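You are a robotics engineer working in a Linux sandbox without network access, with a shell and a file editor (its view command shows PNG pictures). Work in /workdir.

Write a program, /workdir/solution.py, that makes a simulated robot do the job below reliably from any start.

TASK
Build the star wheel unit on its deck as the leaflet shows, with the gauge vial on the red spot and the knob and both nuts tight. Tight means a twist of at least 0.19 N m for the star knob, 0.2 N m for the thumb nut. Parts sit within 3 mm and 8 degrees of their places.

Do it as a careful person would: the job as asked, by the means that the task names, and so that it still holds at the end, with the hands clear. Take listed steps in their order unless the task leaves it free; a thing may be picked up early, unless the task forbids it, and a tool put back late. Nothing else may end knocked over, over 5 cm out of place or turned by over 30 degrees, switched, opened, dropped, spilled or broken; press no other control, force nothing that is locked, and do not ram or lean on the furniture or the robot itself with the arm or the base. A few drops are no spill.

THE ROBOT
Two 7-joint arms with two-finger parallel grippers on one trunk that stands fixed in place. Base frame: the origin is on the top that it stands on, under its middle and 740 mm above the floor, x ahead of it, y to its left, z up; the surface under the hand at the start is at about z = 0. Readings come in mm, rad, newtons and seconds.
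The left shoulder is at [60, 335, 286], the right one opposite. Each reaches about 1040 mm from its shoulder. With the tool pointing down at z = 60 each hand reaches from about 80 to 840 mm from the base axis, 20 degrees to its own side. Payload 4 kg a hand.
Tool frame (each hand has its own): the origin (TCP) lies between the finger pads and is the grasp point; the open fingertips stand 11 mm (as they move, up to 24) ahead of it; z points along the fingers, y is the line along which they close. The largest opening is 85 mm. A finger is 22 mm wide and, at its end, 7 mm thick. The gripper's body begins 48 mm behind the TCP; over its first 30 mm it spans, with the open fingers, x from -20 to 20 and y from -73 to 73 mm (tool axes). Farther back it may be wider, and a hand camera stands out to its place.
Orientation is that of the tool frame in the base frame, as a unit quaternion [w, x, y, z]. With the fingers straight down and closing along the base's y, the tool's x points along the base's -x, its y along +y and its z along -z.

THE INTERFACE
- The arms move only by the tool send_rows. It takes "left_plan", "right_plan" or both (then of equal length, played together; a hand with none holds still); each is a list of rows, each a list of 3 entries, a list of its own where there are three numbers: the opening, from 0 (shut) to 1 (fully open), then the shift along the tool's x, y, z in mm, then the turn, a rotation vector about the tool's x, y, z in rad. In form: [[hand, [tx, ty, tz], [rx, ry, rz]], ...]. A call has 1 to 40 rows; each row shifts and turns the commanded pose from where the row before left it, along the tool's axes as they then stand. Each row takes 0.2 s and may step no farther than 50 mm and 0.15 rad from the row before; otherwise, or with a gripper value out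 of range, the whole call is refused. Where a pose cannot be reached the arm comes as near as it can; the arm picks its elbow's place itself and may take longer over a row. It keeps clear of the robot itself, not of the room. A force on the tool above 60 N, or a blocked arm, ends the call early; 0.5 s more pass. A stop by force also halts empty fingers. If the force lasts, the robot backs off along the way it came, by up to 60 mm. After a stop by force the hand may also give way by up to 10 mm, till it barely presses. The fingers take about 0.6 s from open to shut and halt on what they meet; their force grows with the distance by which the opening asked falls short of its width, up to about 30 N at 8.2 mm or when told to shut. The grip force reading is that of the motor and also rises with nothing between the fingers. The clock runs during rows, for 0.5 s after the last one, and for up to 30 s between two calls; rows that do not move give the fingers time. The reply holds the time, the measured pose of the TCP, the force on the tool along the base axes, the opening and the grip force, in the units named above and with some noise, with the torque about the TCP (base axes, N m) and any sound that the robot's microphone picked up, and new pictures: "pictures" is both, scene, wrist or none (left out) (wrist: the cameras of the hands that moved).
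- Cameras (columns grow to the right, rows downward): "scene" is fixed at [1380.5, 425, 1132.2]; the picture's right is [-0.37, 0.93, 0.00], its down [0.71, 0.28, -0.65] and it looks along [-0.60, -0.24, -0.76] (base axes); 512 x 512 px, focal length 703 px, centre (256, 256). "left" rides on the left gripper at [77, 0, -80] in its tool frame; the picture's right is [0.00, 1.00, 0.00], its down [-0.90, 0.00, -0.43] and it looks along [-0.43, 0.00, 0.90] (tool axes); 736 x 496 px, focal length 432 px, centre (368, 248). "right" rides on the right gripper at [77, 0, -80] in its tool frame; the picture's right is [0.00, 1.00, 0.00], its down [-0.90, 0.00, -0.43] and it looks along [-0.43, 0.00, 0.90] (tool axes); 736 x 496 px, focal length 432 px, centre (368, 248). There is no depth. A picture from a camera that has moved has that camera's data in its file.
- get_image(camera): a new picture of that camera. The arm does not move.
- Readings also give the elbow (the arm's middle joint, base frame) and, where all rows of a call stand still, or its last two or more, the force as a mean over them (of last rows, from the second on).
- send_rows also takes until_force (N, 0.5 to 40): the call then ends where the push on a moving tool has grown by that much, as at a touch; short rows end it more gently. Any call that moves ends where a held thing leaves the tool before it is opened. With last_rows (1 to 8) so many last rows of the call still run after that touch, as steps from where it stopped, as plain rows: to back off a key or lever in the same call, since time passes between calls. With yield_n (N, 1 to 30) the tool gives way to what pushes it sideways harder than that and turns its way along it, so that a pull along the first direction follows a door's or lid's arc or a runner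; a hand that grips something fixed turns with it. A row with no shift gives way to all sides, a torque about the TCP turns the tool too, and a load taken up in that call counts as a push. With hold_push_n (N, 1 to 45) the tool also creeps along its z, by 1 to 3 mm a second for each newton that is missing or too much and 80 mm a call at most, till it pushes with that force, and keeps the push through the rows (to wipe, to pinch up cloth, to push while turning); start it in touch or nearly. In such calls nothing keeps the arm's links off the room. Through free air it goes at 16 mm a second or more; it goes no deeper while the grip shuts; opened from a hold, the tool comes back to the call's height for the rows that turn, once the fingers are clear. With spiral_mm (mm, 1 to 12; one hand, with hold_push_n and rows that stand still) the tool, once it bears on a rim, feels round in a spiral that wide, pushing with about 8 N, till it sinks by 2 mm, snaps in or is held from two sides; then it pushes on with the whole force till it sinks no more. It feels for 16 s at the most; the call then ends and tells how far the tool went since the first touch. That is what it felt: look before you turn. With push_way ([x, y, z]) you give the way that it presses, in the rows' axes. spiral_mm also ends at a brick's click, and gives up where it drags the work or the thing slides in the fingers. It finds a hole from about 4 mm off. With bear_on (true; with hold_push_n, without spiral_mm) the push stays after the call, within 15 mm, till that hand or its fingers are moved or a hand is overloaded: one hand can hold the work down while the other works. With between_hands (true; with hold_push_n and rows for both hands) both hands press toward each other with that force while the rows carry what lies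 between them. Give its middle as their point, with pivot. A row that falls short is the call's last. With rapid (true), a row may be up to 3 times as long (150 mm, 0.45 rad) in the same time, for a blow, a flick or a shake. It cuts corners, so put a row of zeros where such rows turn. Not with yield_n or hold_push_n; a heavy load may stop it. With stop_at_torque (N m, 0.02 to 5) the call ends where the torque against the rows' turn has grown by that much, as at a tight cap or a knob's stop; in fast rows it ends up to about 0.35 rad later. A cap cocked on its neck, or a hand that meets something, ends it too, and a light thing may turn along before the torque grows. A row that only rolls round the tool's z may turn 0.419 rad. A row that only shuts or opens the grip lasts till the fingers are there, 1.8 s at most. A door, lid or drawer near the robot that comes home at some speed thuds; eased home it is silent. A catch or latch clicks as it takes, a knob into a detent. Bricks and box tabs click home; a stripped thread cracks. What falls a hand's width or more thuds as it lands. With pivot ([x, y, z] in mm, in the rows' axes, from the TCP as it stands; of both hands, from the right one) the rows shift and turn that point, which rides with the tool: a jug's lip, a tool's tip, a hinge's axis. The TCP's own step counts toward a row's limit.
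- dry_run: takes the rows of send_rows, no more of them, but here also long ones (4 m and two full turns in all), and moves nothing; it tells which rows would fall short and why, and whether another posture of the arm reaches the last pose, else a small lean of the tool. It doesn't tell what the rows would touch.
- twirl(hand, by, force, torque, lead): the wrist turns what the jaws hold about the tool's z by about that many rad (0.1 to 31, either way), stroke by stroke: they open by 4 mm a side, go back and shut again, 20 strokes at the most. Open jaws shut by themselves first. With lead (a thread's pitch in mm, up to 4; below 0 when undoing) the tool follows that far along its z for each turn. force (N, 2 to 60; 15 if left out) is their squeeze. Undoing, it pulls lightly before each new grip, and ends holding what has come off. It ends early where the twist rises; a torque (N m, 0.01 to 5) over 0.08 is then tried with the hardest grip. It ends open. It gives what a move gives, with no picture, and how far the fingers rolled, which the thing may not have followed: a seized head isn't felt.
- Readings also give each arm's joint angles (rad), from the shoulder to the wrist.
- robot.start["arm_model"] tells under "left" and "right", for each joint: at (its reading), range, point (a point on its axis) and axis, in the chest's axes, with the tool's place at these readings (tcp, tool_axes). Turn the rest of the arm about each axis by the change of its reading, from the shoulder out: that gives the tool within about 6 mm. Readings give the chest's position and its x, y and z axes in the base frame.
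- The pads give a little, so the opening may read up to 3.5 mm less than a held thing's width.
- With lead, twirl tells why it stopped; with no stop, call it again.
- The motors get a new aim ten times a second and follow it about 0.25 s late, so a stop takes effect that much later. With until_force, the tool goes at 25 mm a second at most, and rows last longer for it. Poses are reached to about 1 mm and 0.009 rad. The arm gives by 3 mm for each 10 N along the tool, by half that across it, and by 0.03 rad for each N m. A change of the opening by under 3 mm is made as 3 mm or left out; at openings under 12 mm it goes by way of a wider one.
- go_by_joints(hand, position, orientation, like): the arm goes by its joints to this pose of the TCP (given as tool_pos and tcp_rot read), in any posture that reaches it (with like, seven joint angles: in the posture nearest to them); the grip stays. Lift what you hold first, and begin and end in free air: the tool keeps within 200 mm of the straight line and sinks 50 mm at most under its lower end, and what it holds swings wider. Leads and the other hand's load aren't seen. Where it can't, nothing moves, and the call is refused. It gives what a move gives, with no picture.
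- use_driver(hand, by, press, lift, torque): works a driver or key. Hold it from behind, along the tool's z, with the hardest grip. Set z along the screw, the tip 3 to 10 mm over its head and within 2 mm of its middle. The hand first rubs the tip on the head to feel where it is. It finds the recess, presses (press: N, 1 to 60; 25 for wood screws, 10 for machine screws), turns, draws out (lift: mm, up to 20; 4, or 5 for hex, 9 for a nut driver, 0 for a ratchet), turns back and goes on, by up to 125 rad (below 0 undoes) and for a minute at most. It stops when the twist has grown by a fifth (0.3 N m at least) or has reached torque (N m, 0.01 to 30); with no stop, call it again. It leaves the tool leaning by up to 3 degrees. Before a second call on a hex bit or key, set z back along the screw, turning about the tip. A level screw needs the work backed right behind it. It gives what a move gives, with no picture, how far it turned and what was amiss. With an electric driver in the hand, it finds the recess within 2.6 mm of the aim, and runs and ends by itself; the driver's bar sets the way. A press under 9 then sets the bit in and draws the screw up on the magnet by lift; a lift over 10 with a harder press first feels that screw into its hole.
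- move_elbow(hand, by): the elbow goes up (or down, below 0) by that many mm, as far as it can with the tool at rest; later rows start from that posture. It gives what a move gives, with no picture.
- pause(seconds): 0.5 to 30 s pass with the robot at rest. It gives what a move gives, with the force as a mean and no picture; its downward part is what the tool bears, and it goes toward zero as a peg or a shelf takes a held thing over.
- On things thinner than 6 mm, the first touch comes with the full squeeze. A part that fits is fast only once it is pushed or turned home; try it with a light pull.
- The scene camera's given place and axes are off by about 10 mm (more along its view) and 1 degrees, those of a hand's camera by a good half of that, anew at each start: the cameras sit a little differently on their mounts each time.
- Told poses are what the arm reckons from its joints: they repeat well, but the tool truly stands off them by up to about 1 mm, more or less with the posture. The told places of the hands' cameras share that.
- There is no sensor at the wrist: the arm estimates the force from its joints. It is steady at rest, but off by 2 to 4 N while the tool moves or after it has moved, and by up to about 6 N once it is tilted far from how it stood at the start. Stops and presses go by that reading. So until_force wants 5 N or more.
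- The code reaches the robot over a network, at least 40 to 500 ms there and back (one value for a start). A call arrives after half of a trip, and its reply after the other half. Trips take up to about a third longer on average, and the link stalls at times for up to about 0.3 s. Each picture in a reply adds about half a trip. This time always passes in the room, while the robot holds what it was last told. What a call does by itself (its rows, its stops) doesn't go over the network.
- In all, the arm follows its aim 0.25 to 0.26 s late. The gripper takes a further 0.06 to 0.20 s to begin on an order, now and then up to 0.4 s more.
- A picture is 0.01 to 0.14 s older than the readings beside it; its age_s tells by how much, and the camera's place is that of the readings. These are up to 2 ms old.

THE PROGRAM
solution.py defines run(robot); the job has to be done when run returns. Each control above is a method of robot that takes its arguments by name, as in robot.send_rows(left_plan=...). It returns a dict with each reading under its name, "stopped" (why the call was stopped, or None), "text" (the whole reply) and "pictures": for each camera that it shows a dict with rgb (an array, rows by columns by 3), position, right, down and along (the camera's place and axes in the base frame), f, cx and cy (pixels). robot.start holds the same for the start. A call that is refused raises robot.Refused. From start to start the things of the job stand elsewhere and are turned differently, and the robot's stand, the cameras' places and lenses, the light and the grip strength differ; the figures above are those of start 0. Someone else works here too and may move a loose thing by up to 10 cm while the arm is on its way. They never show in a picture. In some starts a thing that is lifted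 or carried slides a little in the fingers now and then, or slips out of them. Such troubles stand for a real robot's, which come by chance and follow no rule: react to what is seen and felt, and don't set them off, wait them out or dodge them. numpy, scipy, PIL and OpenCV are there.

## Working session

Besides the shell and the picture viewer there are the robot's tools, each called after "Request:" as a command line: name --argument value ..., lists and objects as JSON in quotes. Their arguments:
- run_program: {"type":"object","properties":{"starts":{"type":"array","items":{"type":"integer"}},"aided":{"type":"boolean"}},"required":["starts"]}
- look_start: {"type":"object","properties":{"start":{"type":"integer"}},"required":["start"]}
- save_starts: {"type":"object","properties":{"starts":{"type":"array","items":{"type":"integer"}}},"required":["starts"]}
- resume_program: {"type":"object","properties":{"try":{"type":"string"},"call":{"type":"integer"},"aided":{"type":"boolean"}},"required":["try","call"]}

Start 0 reads:
time_s: 0.0
left_tool_pos: [420.4, 186.4, 321.6]
left_tcp_rot: [0.0, 0.0, 1.0, 0.0]
left_ft_force: [0.0, 0.0, 0.0]
left_wrist_torque: [0.0, 0.0, 0.0]
left_opening: 85.2
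left_grasp_force: 0.0
left_joint angles: [0.037, 0.222, -0.426, 1.583, 0.093, 1.358, 2.667]
left_elbow: [150.0, 333.0, 697.0]
right_tool_pos: [368.1, -81.7, 387.1]
right_tcp_rot: [0.001, 0.0, 1.0, 0.0]
right_ft_force: [0.0, 0.0, 0.0]
right_wrist_torque: [0.0, 0.0, 0.0]
right_opening: 85.2
right_grasp_force: 0.0
right_joint angles: [0.627, 0.195, -0.063, 1.382, 0.014, 1.562, 2.454]
right_elbow: [129.0, -286.9, 699.1]
chest position: [-0.1, 0.2, 285.9]
chest axes: [[1.0, 0.0, 0.0], [0.0, 1.0, 0.0], [0.0, 0.0, 1.0]]
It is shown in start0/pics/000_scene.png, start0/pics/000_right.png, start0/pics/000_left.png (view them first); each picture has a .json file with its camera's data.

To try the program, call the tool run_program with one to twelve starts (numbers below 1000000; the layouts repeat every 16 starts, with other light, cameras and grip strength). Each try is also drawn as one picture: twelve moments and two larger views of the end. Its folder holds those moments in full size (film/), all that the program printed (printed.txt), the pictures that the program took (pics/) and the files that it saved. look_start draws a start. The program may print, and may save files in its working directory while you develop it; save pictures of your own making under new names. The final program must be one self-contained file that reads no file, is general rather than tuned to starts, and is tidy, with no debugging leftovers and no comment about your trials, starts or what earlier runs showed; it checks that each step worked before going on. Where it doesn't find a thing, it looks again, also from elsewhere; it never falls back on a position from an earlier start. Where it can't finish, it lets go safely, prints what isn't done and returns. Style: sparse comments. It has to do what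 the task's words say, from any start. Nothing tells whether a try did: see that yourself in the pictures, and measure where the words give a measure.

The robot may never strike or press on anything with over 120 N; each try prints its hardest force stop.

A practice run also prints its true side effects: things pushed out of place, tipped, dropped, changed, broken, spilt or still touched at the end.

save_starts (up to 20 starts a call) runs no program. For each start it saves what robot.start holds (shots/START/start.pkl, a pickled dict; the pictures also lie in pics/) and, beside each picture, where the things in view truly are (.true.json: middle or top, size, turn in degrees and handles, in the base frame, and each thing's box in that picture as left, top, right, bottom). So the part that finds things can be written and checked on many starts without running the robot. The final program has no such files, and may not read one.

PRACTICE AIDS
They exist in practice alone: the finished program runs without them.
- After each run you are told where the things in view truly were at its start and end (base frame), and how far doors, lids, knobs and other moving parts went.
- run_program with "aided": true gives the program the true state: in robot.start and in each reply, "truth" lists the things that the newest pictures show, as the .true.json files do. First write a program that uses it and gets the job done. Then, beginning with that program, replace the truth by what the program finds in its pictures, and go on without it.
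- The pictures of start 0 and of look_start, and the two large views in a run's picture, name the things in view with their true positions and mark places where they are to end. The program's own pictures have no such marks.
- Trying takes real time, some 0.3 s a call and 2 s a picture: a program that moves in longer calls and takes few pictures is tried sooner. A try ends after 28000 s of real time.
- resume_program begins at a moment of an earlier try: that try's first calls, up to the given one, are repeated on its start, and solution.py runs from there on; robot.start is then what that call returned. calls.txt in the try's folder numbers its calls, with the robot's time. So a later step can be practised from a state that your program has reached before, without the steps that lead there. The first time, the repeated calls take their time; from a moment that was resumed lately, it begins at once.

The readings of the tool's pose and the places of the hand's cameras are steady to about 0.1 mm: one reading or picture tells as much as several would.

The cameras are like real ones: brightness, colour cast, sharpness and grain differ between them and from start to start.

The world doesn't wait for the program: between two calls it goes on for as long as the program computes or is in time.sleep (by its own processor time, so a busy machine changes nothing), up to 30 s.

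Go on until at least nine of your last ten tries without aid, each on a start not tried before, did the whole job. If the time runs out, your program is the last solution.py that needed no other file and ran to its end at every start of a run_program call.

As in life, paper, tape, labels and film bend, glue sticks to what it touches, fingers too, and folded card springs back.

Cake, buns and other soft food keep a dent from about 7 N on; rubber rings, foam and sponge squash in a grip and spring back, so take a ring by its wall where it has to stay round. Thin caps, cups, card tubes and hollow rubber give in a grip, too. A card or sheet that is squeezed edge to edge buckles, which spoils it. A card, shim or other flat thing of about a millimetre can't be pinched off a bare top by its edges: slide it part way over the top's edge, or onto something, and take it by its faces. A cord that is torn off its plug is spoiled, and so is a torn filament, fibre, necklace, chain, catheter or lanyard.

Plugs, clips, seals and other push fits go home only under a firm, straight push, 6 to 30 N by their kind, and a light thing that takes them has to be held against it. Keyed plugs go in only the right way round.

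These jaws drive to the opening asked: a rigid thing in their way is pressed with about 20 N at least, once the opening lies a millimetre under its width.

```bash
cd /workdir; ls -laR . | head -50; cat start0/pics/*.json; nproc; free -g; python3 -c "import sys; print(sys.version)"; pip list 2>/dev/null | head -50
```

```text
.:
total 16
drwxr-xr-x  4 agent agent 4096 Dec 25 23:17 .
drwxr-xr-x 22 root  root  4096 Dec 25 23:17 ..
drwxr-xr-x  2 agent agent 4096 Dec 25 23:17 pics
drwxr-xr-x  3 agent agent 4096 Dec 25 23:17 start0

./pics:
total 8
drwxr-xr-x 2 agent agent 4096 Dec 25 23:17 .
drwxr-xr-x 4 agent agent 4096 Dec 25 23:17 ..

./start0:
total 12
drwxr-xr-x 3 agent agent 4096 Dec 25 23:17 .
drwxr-xr-x 4 agent agent 4096 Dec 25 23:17 ..
drwxr-xr-x 2 agent agent 4096 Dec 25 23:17 pics

./start0/pics:
total 1360
drwxr-xr-x 2 agent agent   4096 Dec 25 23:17 .
drwxr-xr-x 3 agent agent   4096 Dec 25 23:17 ..
-rw-r--r-- 1 agent agent    193 Jan  1  1970 000_left.json
-rw-r--r-- 1 agent agent 473319 Jan  1  1970 000_left.png
-rw-r--r-- 1 agent agent    192 Jan  1  1970 000_right.json
-rw-r--r-- 1 agent agent 455656 Jan  1  1970 000_right.png
-rw-r--r-- 1 agent agent    197 Jan  1  1970 000_scene.json
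-rw-r--r-- 1 agent agent 436641 Jan  1  1970 000_scene.png
{"position": [343.2, 185.5, 401.0], "right": [0.001, 1.0, -0.0009], "down": [0.9033, -0.0005, 0.4289], "along": [0.4289, -0.0013, -0.9033], "f": 432.0, "cx": 368.0, "cy": 248.0, "age_s": 0.117}{"position": [291.0, -82.0, 466.9], "right": [0.0005, 1.0, -0.001], "down": [0.9026, 0.0001, 0.4305], "along": [0.4305, -0.0011, -0.9026], "f": 432.0, "cx": 368.0, "cy": 248.0, "age_s": 0.096}{"position": [1380.5, 425.0, 1132.2], "right": [-0.3712, 0.9285, 0.0], "down": [0.7058, 0.2822, -0.6498], "along": [-0.6034, -0.2412, -0.7601], "f": 703.4, "cx": 256.0, "cy": 256.0, "age_s": 0.121}2
               total        used        free      shared  buff/cache   available
Mem:               3           0           3           0           0           3
Swap:              0           0           0
3.13.15 (main, Aug  5 2026, 12:25:43) [GCC 15.3.0]
```

View /workdir/start0/pics/000_scene.png

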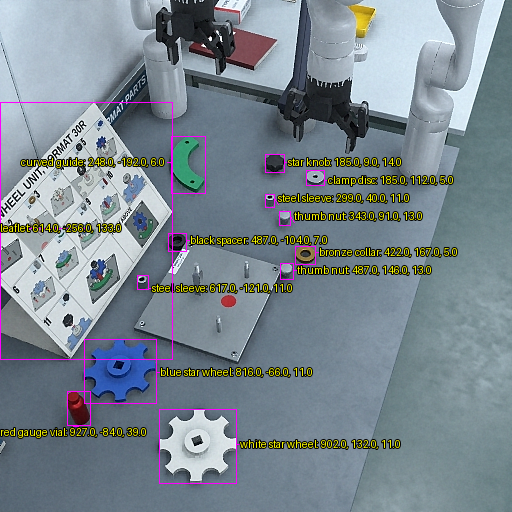

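View /workdir/start0/pics/000_right.png

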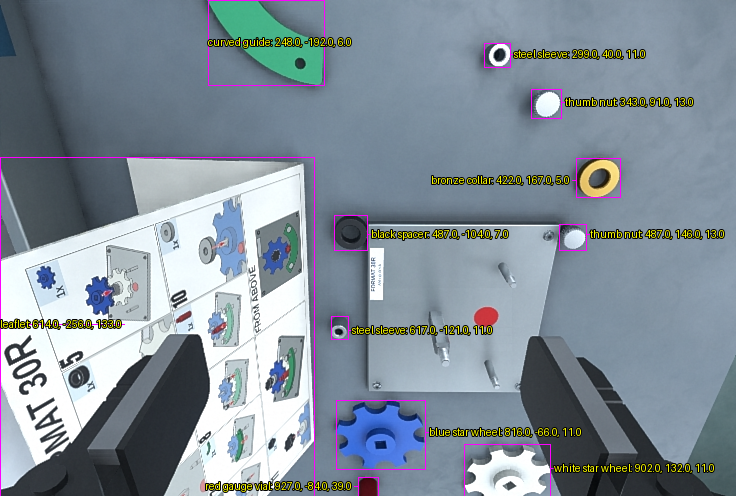

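View /workdir/start0/pics/000_left.png

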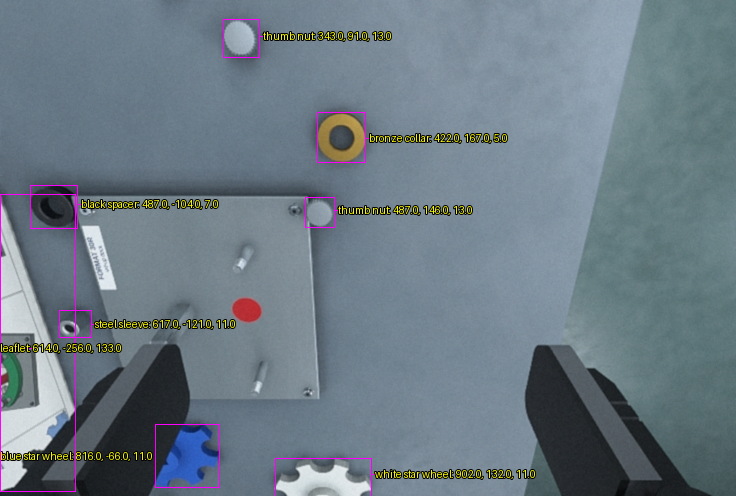

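Request:
save_starts --starts '[0,1,2,3,4,5,6,7,8,9,10,11,12,13,14,15]'

```text
shots/0: start.pkl, pics/000_scene.true.json, pics/000_right.true.json, pics/000_left.true.json
shots/1: start.pkl, pics/000_scene.true.json, pics/000_right.true.json, pics/000_left.true.json
shots/2: start.pkl, pics/000_scene.true.json, pics/000_right.true.json, pics/000_left.true.json
shots/3: start.pkl, pics/000_scene.true.json, pics/000_right.true.json, pics/000_left.true.json
shots/4: start.pkl, pics/000_scene.true.json, pics/000_right.true.json, pics/000_left.true.json
shots/5: start.pkl, pics/000_scene.true.json, pics/000_right.true.json, pics/000_left.true.json
shots/6: start.pkl, pics/000_scene.true.json, pics/000_right.true.json, pics/000_left.true.json
shots/7: start.pkl, pics/000_scene.true.json, pics/000_right.true.json, pics/000_left.true.json
shots/8: start.pkl, pics/000_scene.true.json, pics/000_right.true.json, pics/000_left.true.json
shots/9: start.pkl, pics/000_scene.true.json, pics/000_right.true.json, pics/000_left.true.json
shots/10: start.pkl, pics/000_scene.true.json, pics/000_right.true.json, pics/000_left.true.json
shots/11: start.pkl, pics/000_scene.true.json, pics/000_right.true.json, pics/000_left.true.json
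shots/12: start.pkl, pics/000_scene.true.json, pics/000_right.true.json, pics/000_left.true.json
shots/13: start.pkl, pics/000_scene.true.json, pics/000_right.true.json, pics/000_left.true.json
shots/14: start.pkl, pics/000_scene.true.json, pics/000_right.true.json, pics/000_left.true.json
shots/15: start.pkl, pics/000_scene.true.json, pics/000_right.true.json, pics/000_left.true.json
```

```bash
cd /workdir; ls -R shots | head -40; python3 -c "
import numpy, scipy, cv2, PIL
print(numpy.__version__, scipy.__version__, cv2.__version__, PIL.__version__)"; python3 -c "import matplotlib" ; df -h .
```

```text
shots:
0
1
10
11
12
13
14
15
2
3
4
5
6
7
8
9

shots/0:
pics
start.pkl

shots/0/pics:
000_left.json
000_left.png
000_left.true.json
000_right.json
000_right.png
000_right.true.json
000_scene.json
000_scene.png
000_scene.true.json

shots/1:
pics
start.pkl

shots/1/pics:
000_left.json
000_left.png
2.3.5 1.16.1 4.12.0 12.3.0
Filesystem      Size  Used Avail Use% Mounted on
/dev/vda        252G  1.4G   80G   2% /Traceback (most recent call last):
  File "<string>", line 1, in <module>
    import matplotlib
ModuleNotFoundError: No module named 'matplotlib'
```

```bash
cd /workdir; cat shots/0/pics/000_scene.true.json; echo; python3 -c "
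import pickle
d=pickle.load(open('shots/0/start.pkl','rb'))
for k,v in d.items():
    if k=='pictures':
        for c,p in v.items(): print(c,{a:(b.shape if a=='rgb' else b) for a,b in p.items()})
    else: print(k,v)
"
python3 -c "
from PIL import Image
import pickle
for k in range(4):
    im=Image.new('RGB',(1536,1536))
    for i in range(4):
        s=k*4+i
        a=Image.open(f'shots/{s}/pics/000_scene.png').resize((768,768),Image.LANCZOS)
        im.paste(a,((i%2)*768,(i//2)*768))
    im.save(f'/tmp/m{k}.png')
"
```

```text
{"time_s": 0.0, "things": [{"name": "bronze collar", "centre": [422.0, 167.0, 5.0], "size": [42.0, 42.0, 10.0], "yaw": 73.0, "tilt": 0, "foot_top_z": [0.0, 10.0], "box": [295, 246, 315, 264]}, {"name": "white star wheel", "centre": [902.0, 132.0, 11.0], "size": [127.0, 127.0, 22.0], "yaw": -136.0, "tilt": 0, "foot_top_z": [0.0, 22.0], "box": [159, 409, 236, 483]}, {"name": "black spacer", "centre": [487.0, -104.0, 7.0], "size": [38.0, 38.0, 14.0], "yaw": -53.0, "tilt": 0, "foot_top_z": [0.0, 14.0], "box": [168, 233, 186, 251]}, {"name": "blue star wheel", "centre": [816.0, -66.0, 11.0], "size": [127.0, 127.0, 22.0], "yaw": 97.0, "tilt": 0, "foot_top_z": [0.0, 22.0], "box": [84, 339, 156, 403]}, {"name": "curved guide", "centre": [248.0, -192.0, 6.0], "size": [199.0, 75.0, 12.0], "yaw": 30.0, "tilt": 0, "foot_top_z": [0.0, 12.0], "box": [171, 136, 205, 193]}, {"name": "red gauge vial", "centre": [927.0, -84.0, 39.0], "size": [30.0, 30.0, 77.0], "yaw": 123.0, "tilt": 0, "foot_top_z": [0.0, 77.0], "box": [67, 391, 90, 425]}, {"name": "clamp disc", "centre": [185.0, 112.0, 5.0], "size": [42.0, 42.0, 10.0], "yaw": 0.0, "tilt": 0, "foot_top_z": [0.0, 10.0], "box": [306, 170, 324, 185]}, {"name": "steel sleeve", "centre": [617.0, -121.0, 11.0], "size":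 [20.0, 20.0, 22.0], "yaw": 154.0, "tilt": 0, "foot_top_z": [0.0, 22.0], "box": [137, 275, 148, 289]}, {"name": "steel sleeve", "centre": [299.0, 40.0, 11.0], "size": [20.0, 20.0, 22.0], "yaw": 170.0, "tilt": 0, "foot_top_z": [0.0, 22.0], "box": [265, 194, 274, 207]}, {"name": "star knob", "centre": [185.0, 9.0, 14.0], "size": [46.0, 46.0, 28.0], "yaw": 163.0, "tilt": 0, "foot_top_z": [0.0, 28.0], "box": [265, 154, 284, 172]}, {"name": "thumb nut", "centre": [487.0, 146.0, 13.0], "size": [25.0, 25.0, 26.0], "yaw": 126.0, "tilt": 0, "foot_top_z": [0.0, 26.0], "box": [280, 263, 293, 279]}, {"name": "thumb nut", "centre": [343.0, 91.0, 13.0], "size": [25.0, 25.0, 26.0], "yaw": -3.0, "tilt": 0, "foot_top_z": [0.0, 26.0], "box": [279, 211, 290, 225]}, {"name": "leaflet", "centre": [614.0, -256.0, 133.0], "size": [420.0, 193.0, 265.0], "yaw": 179.0, "tilt": 0, "foot_top_z": [0.0, 265.0], "box": [0, 102, 172, 359]}]}
stopped None
text time_s: 0.0
left_tool_pos: [420.4, 186.4, 321.6]
left_tcp_rot: [0.0, 0.0, 1.0, 0.0]
left_ft_force: [0.0, 0.0, 0.0]
left_wrist_torque: [0.0, 0.0, 0.0]
left_opening: 85.2
left_grasp_force: 0.0
left_joint angles: [0.037, 0.222, -0.426, 1.583, 0.093, 1.358, 2.667]
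left_elbow: [150.0, 333.0, 697.0]
right_tool_pos: [368.1, -81.7, 387.1]
right_tcp_rot: [0.001, 0.0, 1.0, 0.0]
right_ft_force: [0.0, 0.0, 0.0]
right_wrist_torque: [0.0, 0.0, 0.0]
right_opening: 85.2
right_grasp_force: 0.0
right_joint angles: [0.627, 0.195, -0.063, 1.382, 0.014, 1.562, 2.454]
right_elbow: [129.0, -286.9, 699.1]
chest position: [-0.1, 0.2, 285.9]
chest axes: [[1.0, 0.0, 0.0], [0.0, 1.0, 0.0], [0.0, 0.0, 1.0]]
time_s 0.0
left_tool_pos [420.4, 186.4, 321.6]
left_tcp_rot [0.0, 0.0, 1.0, 0.0]
left_ft_force [0.0, 0.0, 0.0]
left_wrist_torque [0.0, 0.0, 0.0]
left_opening 85.2
left_grasp_force 0.0
left_joint angles [0.037, 0.222, -0.426, 1.583, 0.093, 1.358, 2.667]
left_elbow [150.0, 333.0, 697.0]
right_tool_pos [368.1, -81.7, 387.1]
right_tcp_rot [0.001, 0.0, 1.0, 0.0]
right_ft_force [0.0, 0.0, 0.0]
right_wrist_torque [0.0, 0.0, 0.0]
right_opening 85.2
right_grasp_force 0.0
right_joint angles [0.627, 0.195, -0.063, 1.382, 0.014, 1.562, 2.454]
right_elbow [129.0, -286.9, 699.1]
chest position [-0.1, 0.2, 285.9]
chest axes [[1.0, 0.0, 0.0], [0.0, 1.0, 0.0], [0.0, 0.0, 1.0]]
scene {'position': array([1380.5,  425. , 1132.2]), 'right': array([-0.3712,  0.9285,  0.    ]), 'down': array([ 0.7058,  0.2822, -0.6498]), 'along': array([-0.6034, -0.2412, -0.7601]), 'f': 703.4, 'cx': 256.0, 'cy': 256.0, 'age_s': 0.121, 'rgb': (512, 512, 3)}
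right {'position': array([291. , -82. , 466.9]), 'right': array([ 5.e-04,  1.e+00, -1.e-03]), 'down': array([9.026e-01, 1.000e-04, 4.305e-01]), 'along': array([ 0.4305, -0.0011, -0.9026]), 'f': 432.0, 'cx': 368.0, 'cy': 248.0, 'age_s': 0.096, 'rgb': (496, 736, 3)}
left {'position': array([343.2, 185.5, 401. ]), 'right': array([ 1.e-03,  1.e+00, -9.e-04]), 'down': array([ 9.033e-01, -5.000e-04,  4.289e-01]), 'along': array([ 0.4289, -0.0013, -0.9033]), 'f': 432.0, 'cx': 368.0, 'cy': 248.0, 'age_s': 0.117, 'rgb': (496, 736, 3)}
arm_model {'left': {'at': [0.03683, 0.22166, -0.42656, 1.58214, 0.0932, 1.35804, 2.66774], 'range': [[-3.05433, 3.05433], [-2.19911, 2.19911], [-3.05433, 3.05433], [0.03491, 2.53073], [-3.05433, 3.05433], [-2.04204, 2.04204], [-3.05433, 3.05433]], 'point': [[60.0, 330.0, -128.3], [60.2, 335.4, 0.0], [106.6, 340.0, 205.3], [150.1, 332.6, 411.1], [328.6, 233.9, 367.6], [420.6, 186.5, 345.3], [420.5, 186.4, 177.8]], 'axis': [[0.0, 0.0, -1.0], [0.0369, 0.9993, 0.0], [0.2197, -0.0081, 0.9755], [0.4369, 0.8949, -0.0909], [0.8697, -0.4461, -0.2113], [0.4564, 0.8898, 0.0], [0.0, 0.0, -1.0]], 'slides': [False, False, False, False, False, False, False], 'tcp': [420.5, 186.4, 35.8], 'tool_axes': [[-1.0, 0.0, 0.0], [0.0, 1.0, 0.0], [0.0, 0.0, -1.0]]}, 'right': {'at': [0.6271, 0.19548, -0.06213, 1.3823, 0.01309, 1.56259, 2.45358], 'range': [[-3.05433, 3.05433], [-2.19911, 2.19911], [-3.05433, 3.05433], [0.03491, 2.53073], [-3.05433, 3.05433], [-2.04204, 2.04204], [-3.05433, 3.05433]], 'point': [[60.0, -330.0, -128.3], [63.2, -334.4, 0.0], [100.0, -315.5, 206.4], [129.0, -286.6, 412.9], [286.0, -149.3, 411.5], [367.7, -81.9, 410.8], [367.9, -81.8, 243.4]], 'axis': [[0.0, 0.0, 1.0], [-0.5868, 0.8097, 0.0], [-0.1573, -0.114, -0.9809], [-0.635, 0.7724, 0.0121], [-0.7724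, -0.6351, 0.0067], [-0.6351, 0.7724, -0.0011], [-0.0018, -0.0001, 1.0]], 'slides': [False, False, False, False, False, False, False], 'tcp': [368.1, -81.7, 101.3], 'tool_axes': [[-1.0, -0.0001, -0.0018], [-0.0001, 1.0, 0.0001], [0.0018, 0.0001, -1.0]]}}
```

View /tmp/m0.png

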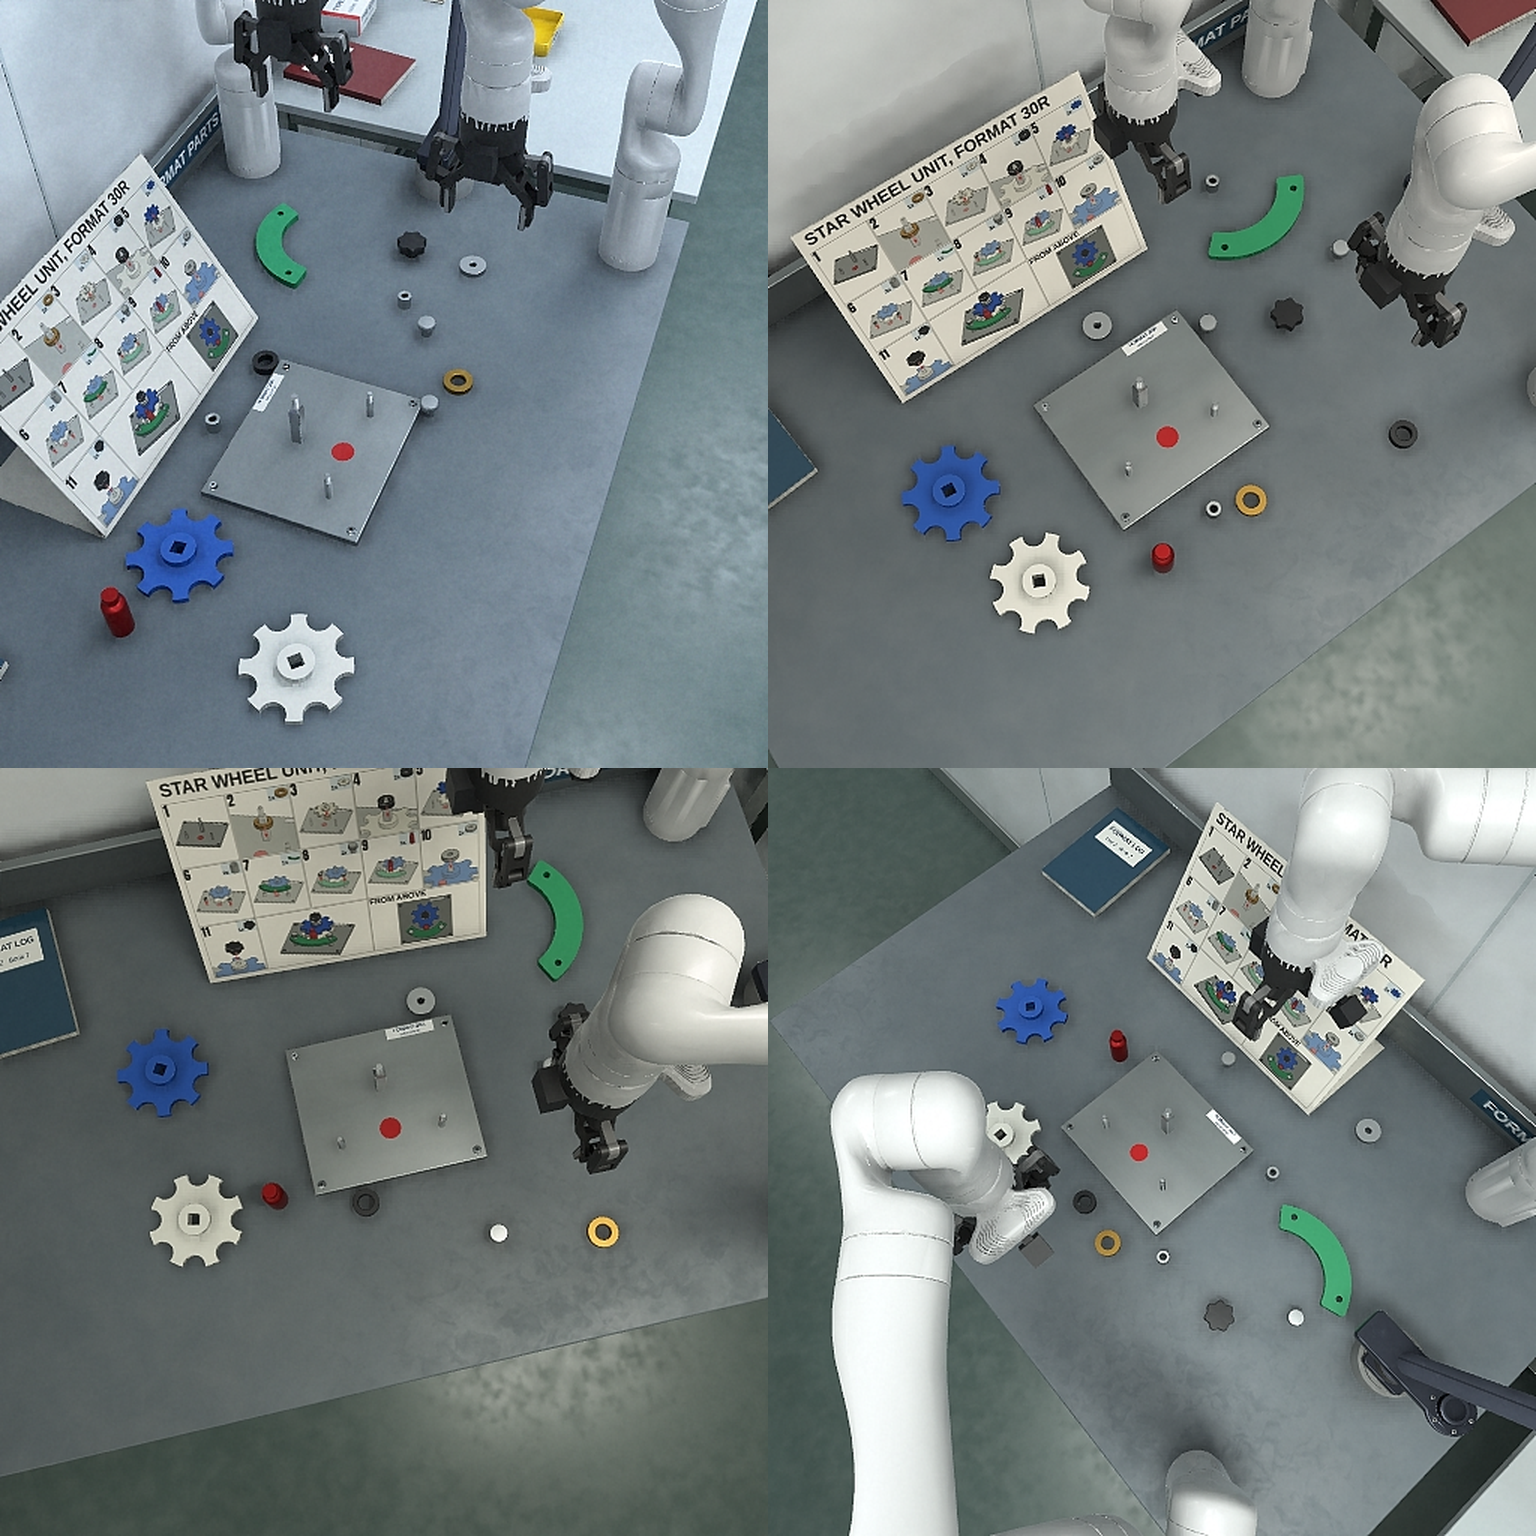

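View /tmp/m1.png

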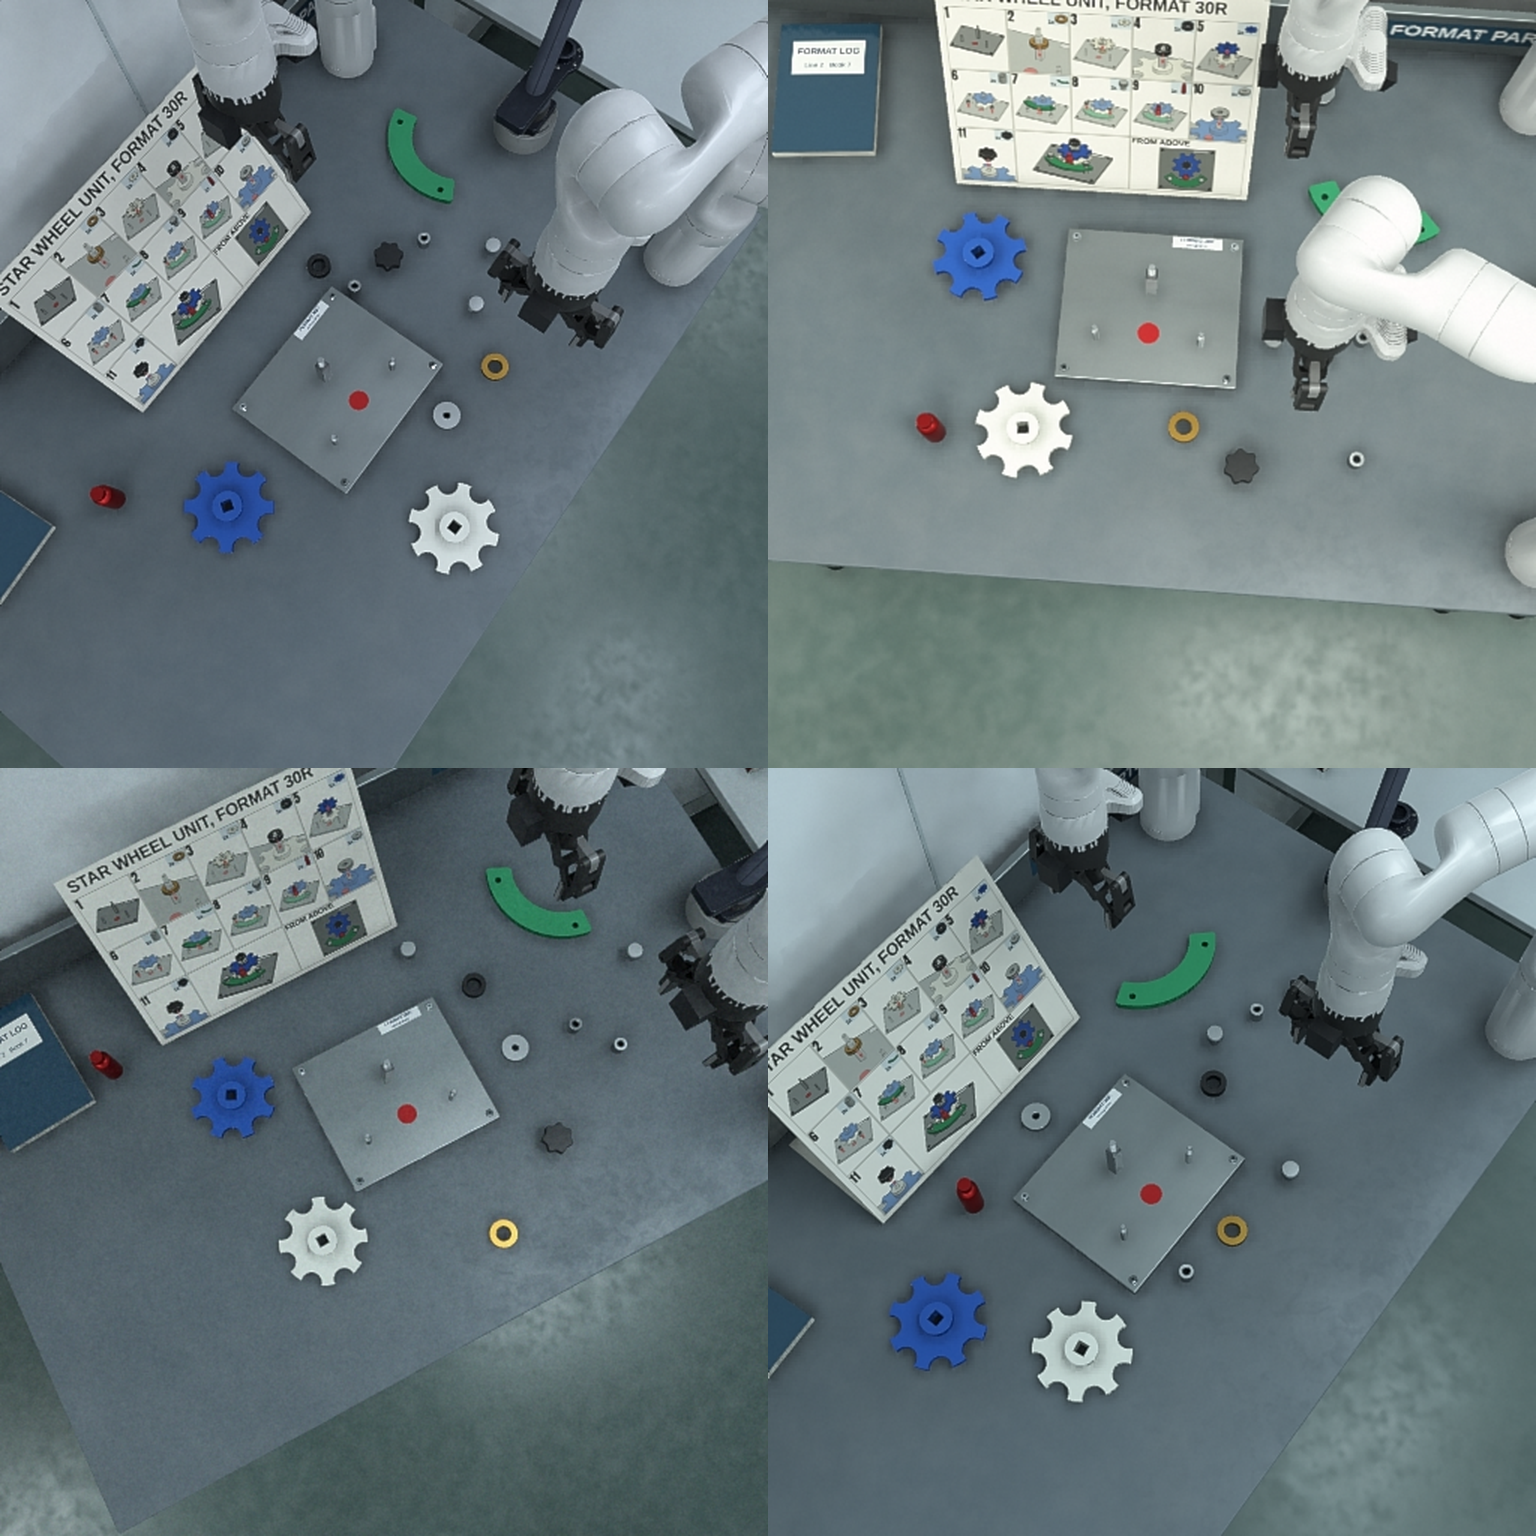

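```bash
cd /workdir; python3 -c "
import json,pickle
for s in range(16):
    T={}
    for c in ['scene','left','right']:
        for t in json.load(open(f'shots/{s}/pics/000_{c}.true.json'))['things']:
            T[(t['name'],tuple(t['centre']))]=t
    d=pickle.load(open(f'shots/{s}/start.pkl','rb'))
    print(s,d['left_tool_pos'],d['right_tool_pos'],d['chest position'],d['pictures']['scene']['position'],d['pictures']['left']['f'],d['pictures']['right']['f'])
    print('   ',' | '.join(f\"{k[0].split()[-1] if 'wheel' not in k[0] else k[0].split()[0]} {int(k[1][0])},{int(k[1][1])}\"+(f\" y{int(T[k]['yaw'])}\" if k[0] in('leaflet','curved guide') else '')+(f' t{T[k][\"tilt\"]}' if T[k]['tilt'] else '') for k in sorted(T)))
"
```

```text
0 [420.4, 186.4, 321.6] [368.1, -81.7, 387.1] [-0.1, 0.2, 285.9] [1380.5  425.  1132.2] 432.0 432.0
    spacer 487,-104 | blue 816,-66 | collar 422,167 | disc 185,112 | guide 248,-192 y30 | leaflet 614,-256 y179 | vial 927,-84 | knob 185,9 | sleeve 299,40 | sleeve 617,-121 | nut 343,91 | nut 487,146 | white 902,132
1 [332.7, 175.6, 370.8] [438.8, -135.8, 341.5] [0.2, 0.1, 285.8] [ 812.6  409.  1398.5] 432.0 432.0
    spacer 283,251 | blue 835,-47 | collar 510,202 | disc 532,-132 | guide 236,-125 y-173 | leaflet 609,-290 y179 | vial 656,199 | knob 305,18 | sleeve 259,-220 | sleeve 560,184 | nut 177,-18 | nut 405,-37 | white 804,126
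2 [429.8, 164.1, 332.9] [437.9, -139.9, 346.7] [0.1, -0.1, 285.7] [ 650.4  337.9 1137.1] 432.0 432.0
    spacer 657,160 | blue 905,-93 | collar 346,273 | disc 513,-115 | guide 284,-197 y-98 | leaflet 598,-302 y177 | vial 777,127 | knob 304,-33 | sleeve 328,110 | nut 356,29 | nut 489,244 | white 894,132
3 [467.3, 276.9, 308.7] [441.2, -130.3, 338.9] [-0.1, -0.2, 285.7] [ 223.3  248.8 1064. ] 432.0 432.0
    spacer 495,187 | blue 837,33 | collar 418,202 | disc 273,-254 | guide 178,-41 y-16 | leaflet 571,-294 y-180 | vial 664,-31 | knob 215,145 | sleeve 326,-78 | sleeve 340,150 | nut 136,58 | nut 524,-162 | white 677,221
4 [399.6, 226.3, 320.7] [436.5, -143.1, 350.5] [-0.0, -0.1, 285.8] [ 744.4  260.8 1098.9] 432.0 432.0
    spacer 409,-122 | blue 792,6 | collar 381,201 | disc 488,185 | guide 158,-111 y64 | leaflet 550,-288 y-180 | vial 884,-138 | knob 334,-38 | sleeve 274,-11 | sleeve 406,-52 | nut 220,86 | nut 318,120 | white 620,291
5 [426.6, 171.7, 329.7] [440.1, -133.1, 285.1] [-0.1, -0.1, 285.8] [ 574.3  497.6 1402.2] 432.0 432.0
    spacer 361,77 | blue 847,-35 | collar 543,192 | disc 372,-330 | guide 294,-131 y164 | leaflet 684,-243 y-179 | vial 880,223 | knob 463,244 | sleeve 304,51 | sleeve 309,223 | nut 428,64 | white 759,212
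6 [325.0, 188.6, 379.3] [372.6, -50.1, 386.7] [-0.0, 0.2, 285.8] [ 740.4  290.6 1194.4] 432.0 432.0
    spacer 408,-71 | blue 825,-87 | collar 558,293 | disc 401,49 | guide 259,-142 y119 | vial 973,-215 | knob 419,206 | sleeve 258,123 | sleeve 303,62 | nut 162,2 | nut 474,-168 | white 802,176
7 [416.4, 195.8, 298.2] [425.2, -174.8, 294.4] [-0.1, -0.1, 285.6] [ 987.9  415.  1381.2] 432.0 432.0
    spacer 408,27 | blue 916,-48 | collar 572,184 | disc 608,-143 | guide 298,-135 y168 | leaflet 651,-298 y179 | vial 762,-125 | knob 208,43 | sleeve 275,7 | sleeve 660,173 | nut 347,-17 | nut 455,197 | white 827,129
8 [441.1, 128.4, 317.2] [499.9, -214.4, 281.7] [-0.0, -0.1, 285.6] [  20.  -362.2  948.9] 432.0 432.0
    spacer 370,-334 | blue 412,277 | collar 489,-21 | disc 446,-138 | guide 236,-259 y88 | leaflet 639,50 y-90 | vial 404,466 | knob 450,-270 | sleeve 224,-120 | sleeve 307,-139 | nut 366,-188 | nut 572,-282 | white 215,317
9 [471.0, 270.6, 335.0] [371.4, -60.3, 335.8] [0.2, -0.0, 285.8] [ 477.8  321.  1108. ] 432.0 432.0
    spacer 373,68 | blue 842,-11 | collar 274,125 | disc 358,-19 | guide 311,-121 y168 | leaflet 621,-295 y-180 | vial 979,-28 | knob 268,221 | sleeve 416,16 | sleeve 599,216 | nut 276,-218 | nut 522,-137 | white 706,248
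10 [430.5, 161.0, 320.4] [415.9, -195.7, 318.0] [0.1, 0.1, 285.9] [ 786.8  275.3 1094.5] 432.0 432.0
    spacer 325,124 | blue 853,-74 | collar 430,-126 | disc 314,-44 | guide 291,-231 y101 | leaflet 600,-288 y-180 | vial 792,140 | knob 175,164 | sleeve 470,281 | nut 386,73 | nut 446,143 | white 748,280
11 [431.7, 157.7, 293.2] [423.4, -179.1, 318.7] [0.1, 0.1, 285.8] [ 826.5  300.5 1084.3] 432.0 432.0
    spacer 528,-143 | blue 830,-85 | collar 385,-1 | disc 194,-4 | guide 224,-201 y6 | leaflet 587,-294 y-179 | vial 910,40 | knob 410,145 | sleeve 750,172 | nut 317,-85 | nut 529,174 | white 887,180
12 [355.3, 127.0, 372.3] [412.6, -202.4, 355.2] [0.3, -0.0, 285.7] [ 929.8  303.5 1118.4] 432.0 432.0
    spacer 433,13 | blue 826,-76 | collar 276,106 | disc 175,184 | guide 244,-155 y-26 | leaflet 661,-295 y-180 | vial 874,55 | knob 542,-146 | sleeve 209,-48 | sleeve 627,-140 | nut 413,76 | nut 459,-132 | white 1000,145
13 [474.1, 265.3, 333.5] [437.5, -142.0, 285.5] [-0.1, -0.1, 285.8] [ 788.2  240.  1052.4] 432.0 432.0
    spacer 521,278 | blue 854,49 | collar 374,38 | disc 209,76 | guide 241,-138 y159 | leaflet 640,-314 y-179 | vial 879,-62 | knob 298,160 | sleeve 404,-49 | sleeve 564,176 | nut 582,-159 | nut 713,-153 | white 757,223
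14 [444.3, 313.4, 310.7] [535.6, -92.5, 287.4] [-0.1, -0.0, 285.9] [ 401.2  456.  1454.2] 432.0 432.0
    spacer 535,164 | blue 966,128 | collar 350,78 | disc 233,234 | guide 209,-187 y52 | leaflet 609,-249 y179 | vial 885,-43 | knob 355,-2 | sleeve 388,-80 | sleeve 596,-113 | nut 146,98 | nut 355,145 | white 779,227
15 [442.4, 125.1, 308.3] [466.4, -279.6, 344.0] [0.0, -0.0, 285.8] [  85.5 -182.6 1115.7] 432.0 432.0
    spacer 478,-74 | blue 422,294 | collar 358,-130 | disc 171,-81 | guide 608,-281 y179 | leaflet 633,43 y-88 | vial 398,499 | knob 271,-386 | sleeve 190,-237 | sleeve 374,-251 | nut 254,-255 | nut 447,-238 | white 230,305
```

```bash
cd /workdir; python3 -c "
from PIL import Image
im=Image.new('RGB',(1536,768))
for i,s in enumerate([8,15]):
    a=Image.open(f'shots/{s}/pics/000_scene.png').resize((768,768),Image.LANCZOS)
    im.paste(a,(i*768,0))
im.save(f'/tmp/m.png')
"
```

```text
(no output)
```

View /tmp/m.png

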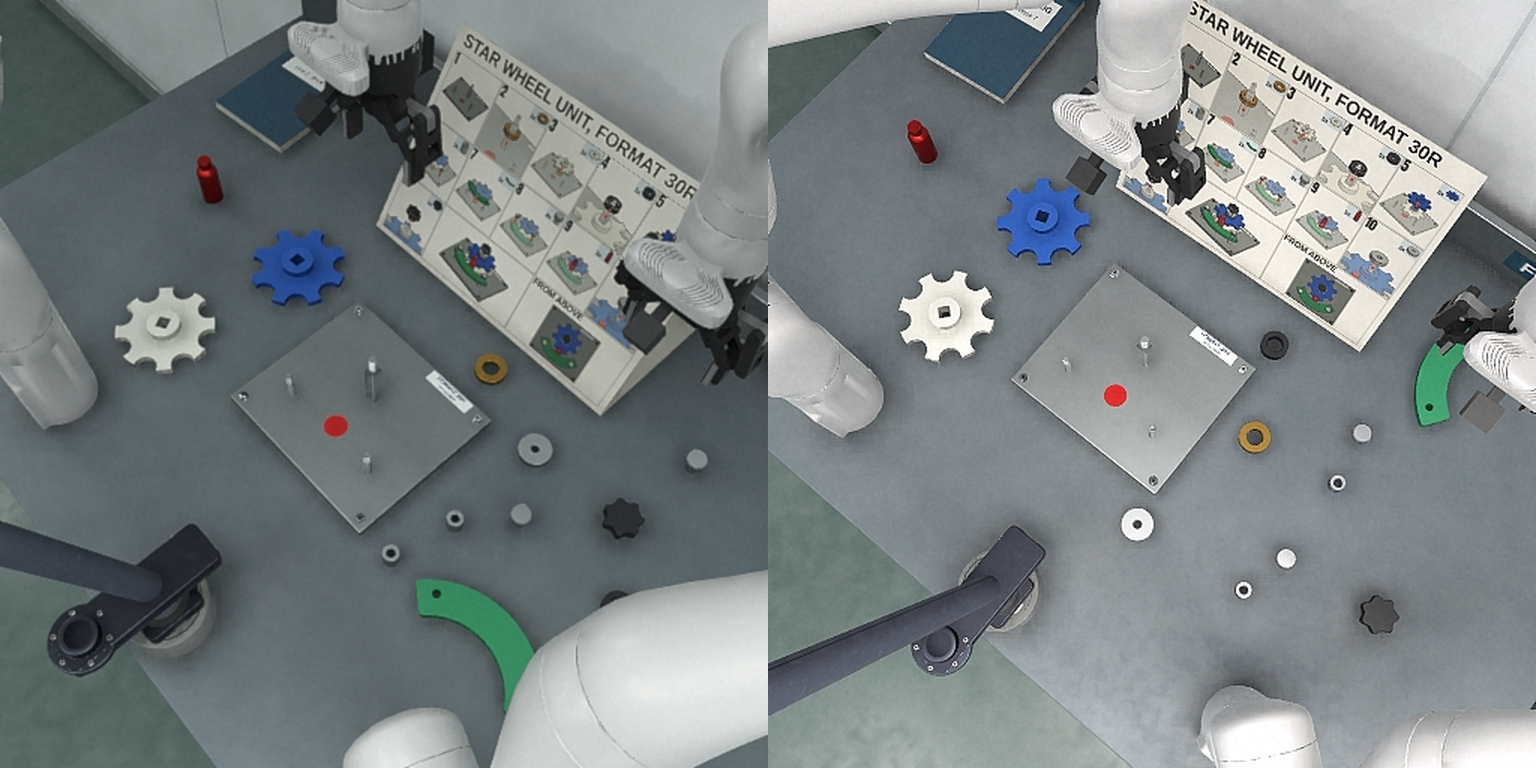

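```bash
cd /workdir; cat > solution.py <<'EOF'
import numpy as np, os, sys
from scipy.spatial.transform import Rotation as Rot
DOWN=np.diag([-1.,1,-1])
def pose(r,h):
    w,x,y,z=r[h+'_tcp_rot']
    return np.array(r[h+'_tool_pos'],float),Rot.from_quat([x,y,z,w]).as_matrix()
class B:
    def __init__(s,robot): s.robot=robot; s.r=robot.start; s.op={'left':1,'right':1}
    def move(s,h,p,R,op=None,step=45,**k):
        p0,R0=pose(s.r,h); p=np.array(p,float)
        if op is not None: s.op[h]=op
        rv=Rot.from_matrix(R0.T@R).as_rotvec()
        n=int(max(1,np.ceil(np.linalg.norm(p-p0)/step),np.ceil(np.linalg.norm(rv)/0.14)))
        rows=[]
        for i in range(n):
            Ri=R0@Rot.from_rotvec(rv*i/n).as_matrix()
            rows.append([s.op[h],(Ri.T@(p-p0)/n).tolist(),(rv/n).tolist()])
        s.r=s.robot.send_rows(**{h+'_plan':rows},**k)
        q,Q=pose(s.r,h)
        print(h,'err',(q-p).round(1),Rot.from_matrix(R.T@Q).as_rotvec().round(4),s.r['stopped'],s.r['time_s'])
        return s.r
def run(robot):
    print(os.getcwd(),sys.path, os.path.exists('/workdir/shots'))
    b=B(robot)
    b.move('right',[300,-300,330],DOWN)
    R=Rot.from_rotvec([0,-0.55,0]).as_matrix()@DOWN
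    cam=lambda c: np.array(c)-R@np.array([77,0,-80])
    b.move('left',cam([330,50,330]),R,pictures='wrist')
    print(b.r['text'])
    for c in ([450,170,290],[450,50,290],[450,-70,290],[400,-70,190],[400,50,190],[400,170,190]):
        b.move('left',cam(c),R,pictures='wrist')
    print(b.r['text'])
EOF
```

```text
(no output)
```

Request:
run_program --starts '[8]' --aided true

```text
start 8: the program ran to its end; ended at 15 s after 8 calls; force stops 0; side effects: none; picture: runs/002_start8/film.png
truly, at the start (base frame, mm): bronze collar middle [489.0, -21.0, 5.0], turned 163.0 degrees; white star wheel middle [215.0, 317.0, 11.0], turned 121.0 degrees; black spacer middle [370.0, -334.0, 7.0], turned -146.0 degrees; blue star wheel middle [412.0, 277.0, 11.0], turned 93.0 degrees; curved guide middle [236.0, -259.0, 6.0], turned 88.0 degrees; red gauge vial middle [404.0, 466.0, 39.0], turned 75.0 degrees; clamp disc middle [446.0, -138.0, 5.0], turned 4.0 degrees; steel sleeve middle [224.0, -120.0, 11.0], turned -179.0 degrees; steel sleeve middle [307.0, -139.0, 11.0], turned 16.0 degrees; star knob middle [450.0, -270.0, 14.0], turned -117.0 degrees; thumb nut middle [366.0, -188.0, 13.0], turned 116.0 degrees; thumb nut middle [572.0, -282.0, 13.0], turned -104.0 degrees; leaflet middle [639.0, 50.0, 133.0], turned -90.0 degrees
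truly, at the end (base frame, mm): bronze collar middle [489.0, -21.0, 5.0], turned 163.0 degrees; white star wheel middle [215.0, 317.0, 11.0], turned 121.0 degrees; black spacer middle [370.0, -334.0, 7.0], turned -146.0 degrees; blue star wheel middle [412.0, 277.0, 11.0], turned 93.0 degrees; curved guide middle [236.0, -259.0, 6.0], turned 88.0 degrees; red gauge vial middle [404.0, 466.0, 39.0], turned 75.0 degrees; clamp disc middle [446.0, -138.0, 5.0], turned 4.0 degrees; steel sleeve middle [224.0, -120.0, 11.0], turned -179.0 degrees; steel sleeve middle [307.0, -139.0, 11.0], turned 16.0 degrees; star knob middle [450.0, -270.0, 14.0], turned -117.0 degrees; thumb nut middle [366.0, -188.0, 13.0], turned 116.0 degrees; thumb nut middle [572.0, -282.0, 13.0], turned -104.0 degrees; leaflet middle [639.0, 50.0, 133.0], turned -90.0 degrees; format log book middle [630.0, 550.0, 8.0], turned -85.0 degrees
right err [ 0.4 -0.4  0.1] [-0.004 -0.006  0.004] None 2.7
left err [-0.1 -0.3  0.2] [-0.0019  0.0008  0.0005] None 4.3
time_s: 4.3
left_tool_pos: [437.4, 49.7, 302.2]
left_tcp_rot: [0.271, 0.0, 0.962, 0.001]
left_ft_force: [-0.9, -1.5, 1.4]
left_wrist_torque: [-0.02, -0.04, 0.02]
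left_opening: 85.3
left_grasp_force: 0.0
left_joint angles: [0.557, 0.194, -0.422, 1.833, 0.682, 0.913, 1.812]
left_elbow: [129.8, 294.0, 698.9]
right_tool_pos: [300.7, -299.9, 330.2]
right_tcp_rot: [0.001, 0.001, 1.0, 0.0]
right_ft_force: [0.0, 0.4, 0.1]
right_wrist_torque: [-0.03, 0.01, 0.1]
right_opening: 85.3
right_grasp_force: 0.1
right_joint angles: [-1.632, 0.346, -2.101, 1.904, 0.3, 1.422, 2.597]
right_elbow: [36.9, -466.0, 684.1]
left joints allow a turn about the tool's z of: [1.571, -5.061]
chest position: [-0.0, -0.1, 285.6]
chest axes: [[1.0, 0.0, 0.0], [0.0, 1.0, 0.0], [0.0, 0.0, 1.0]]
left err [-0.4 -0.1  0.7] [ 0.0014 -0.003  -0.0025] None 6.6
left err [ 1.2  1.7 -1. ] [-0.0005 -0.0011 -0.0019] None 8.7
left err [-1.2 -1.4 -0. ] [-0.0008  0.0014  0.0044] None 10.2
left err [ 0.  -0.5  0.4] [-0.0003  0.0014  0.0063] None 12.3
left err [-0.8  0.8 -1. ] [ 0.0028 -0.005  -0.0049] None 13.6
left err [-0.3  0.  -0.2] [-0.0005  0.0052 -0.0019] None 15.0
time_s: 15.0
left_tool_pos: [507.2, 170.0, 161.8]
left_tcp_rot: [0.269, -0.001, 0.963, 0.0]
left_ft_force: [-1.7, -3.1, 0.6]
left_wrist_torque: [0.28, -0.42, 0.25]
left_opening: 85.3
left_grasp_force: 0.0
left_joint angles: [0.447, 0.351, -0.073, 2.162, 1.119, 0.312, 1.6]
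left_elbow: [193.1, 272.0, 681.1]
right_tool_pos: [300.7, -299.8, 330.2]
right_tcp_rot: [0.001, 0.001, 1.0, 0.001]
right_ft_force: [0.1, 0.2, 0.4]
right_wrist_torque: [0.03, 0.04, 0.05]
right_opening: 85.3
right_grasp_force: 0.0
right_joint angles: [-1.63, 0.347, -2.101, 1.904, 0.3, 1.422, 2.595]
right_elbow: [37.0, -466.9, 683.2]
left joints allow a turn about the tool's z of: [1.571, -6.283]
chest position: [-0.0, -0.1, 285.6]
chest axes: [[1.0, 0.0, 0.0], [0.0, 1.0, 0.0], [0.0, 0.0, 1.0]]
```

```bash
cd /workdir; ls -R runs/002_start8; cat runs/002_start8/calls.txt
```

```text
runs/002_start8:
calls.txt
film
film.png
pics
printed.txt
solution.py

runs/002_start8/film:
00_0s.png
01_0s.png
02_7s.png
03_7s.png
04_7s.png
05_7s.png
06_12s.png
07_12s.png
08_12s.png
09_12s.png
10_15s.png
11_15s.png

runs/002_start8/pics:
000_left.json
000_left.png
000_right.json
000_right.png
000_scene.json
000_scene.png
002_left.json
002_left.png
003_left.json
003_left.png
005_left.json
005_left.png
006_left.json
006_left.png
007_left.json
007_left.png
009_left.json
009_left.png
010_left.json
010_left.png
1 2.7 s send_rows
2 4.3 s send_rows
3 6.6 s send_rows
4 8.7 s send_rows
5 10.2 s send_rows
6 12.3 s send_rows
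7 13.6 s send_rows
8 15.0 s send_rows
```

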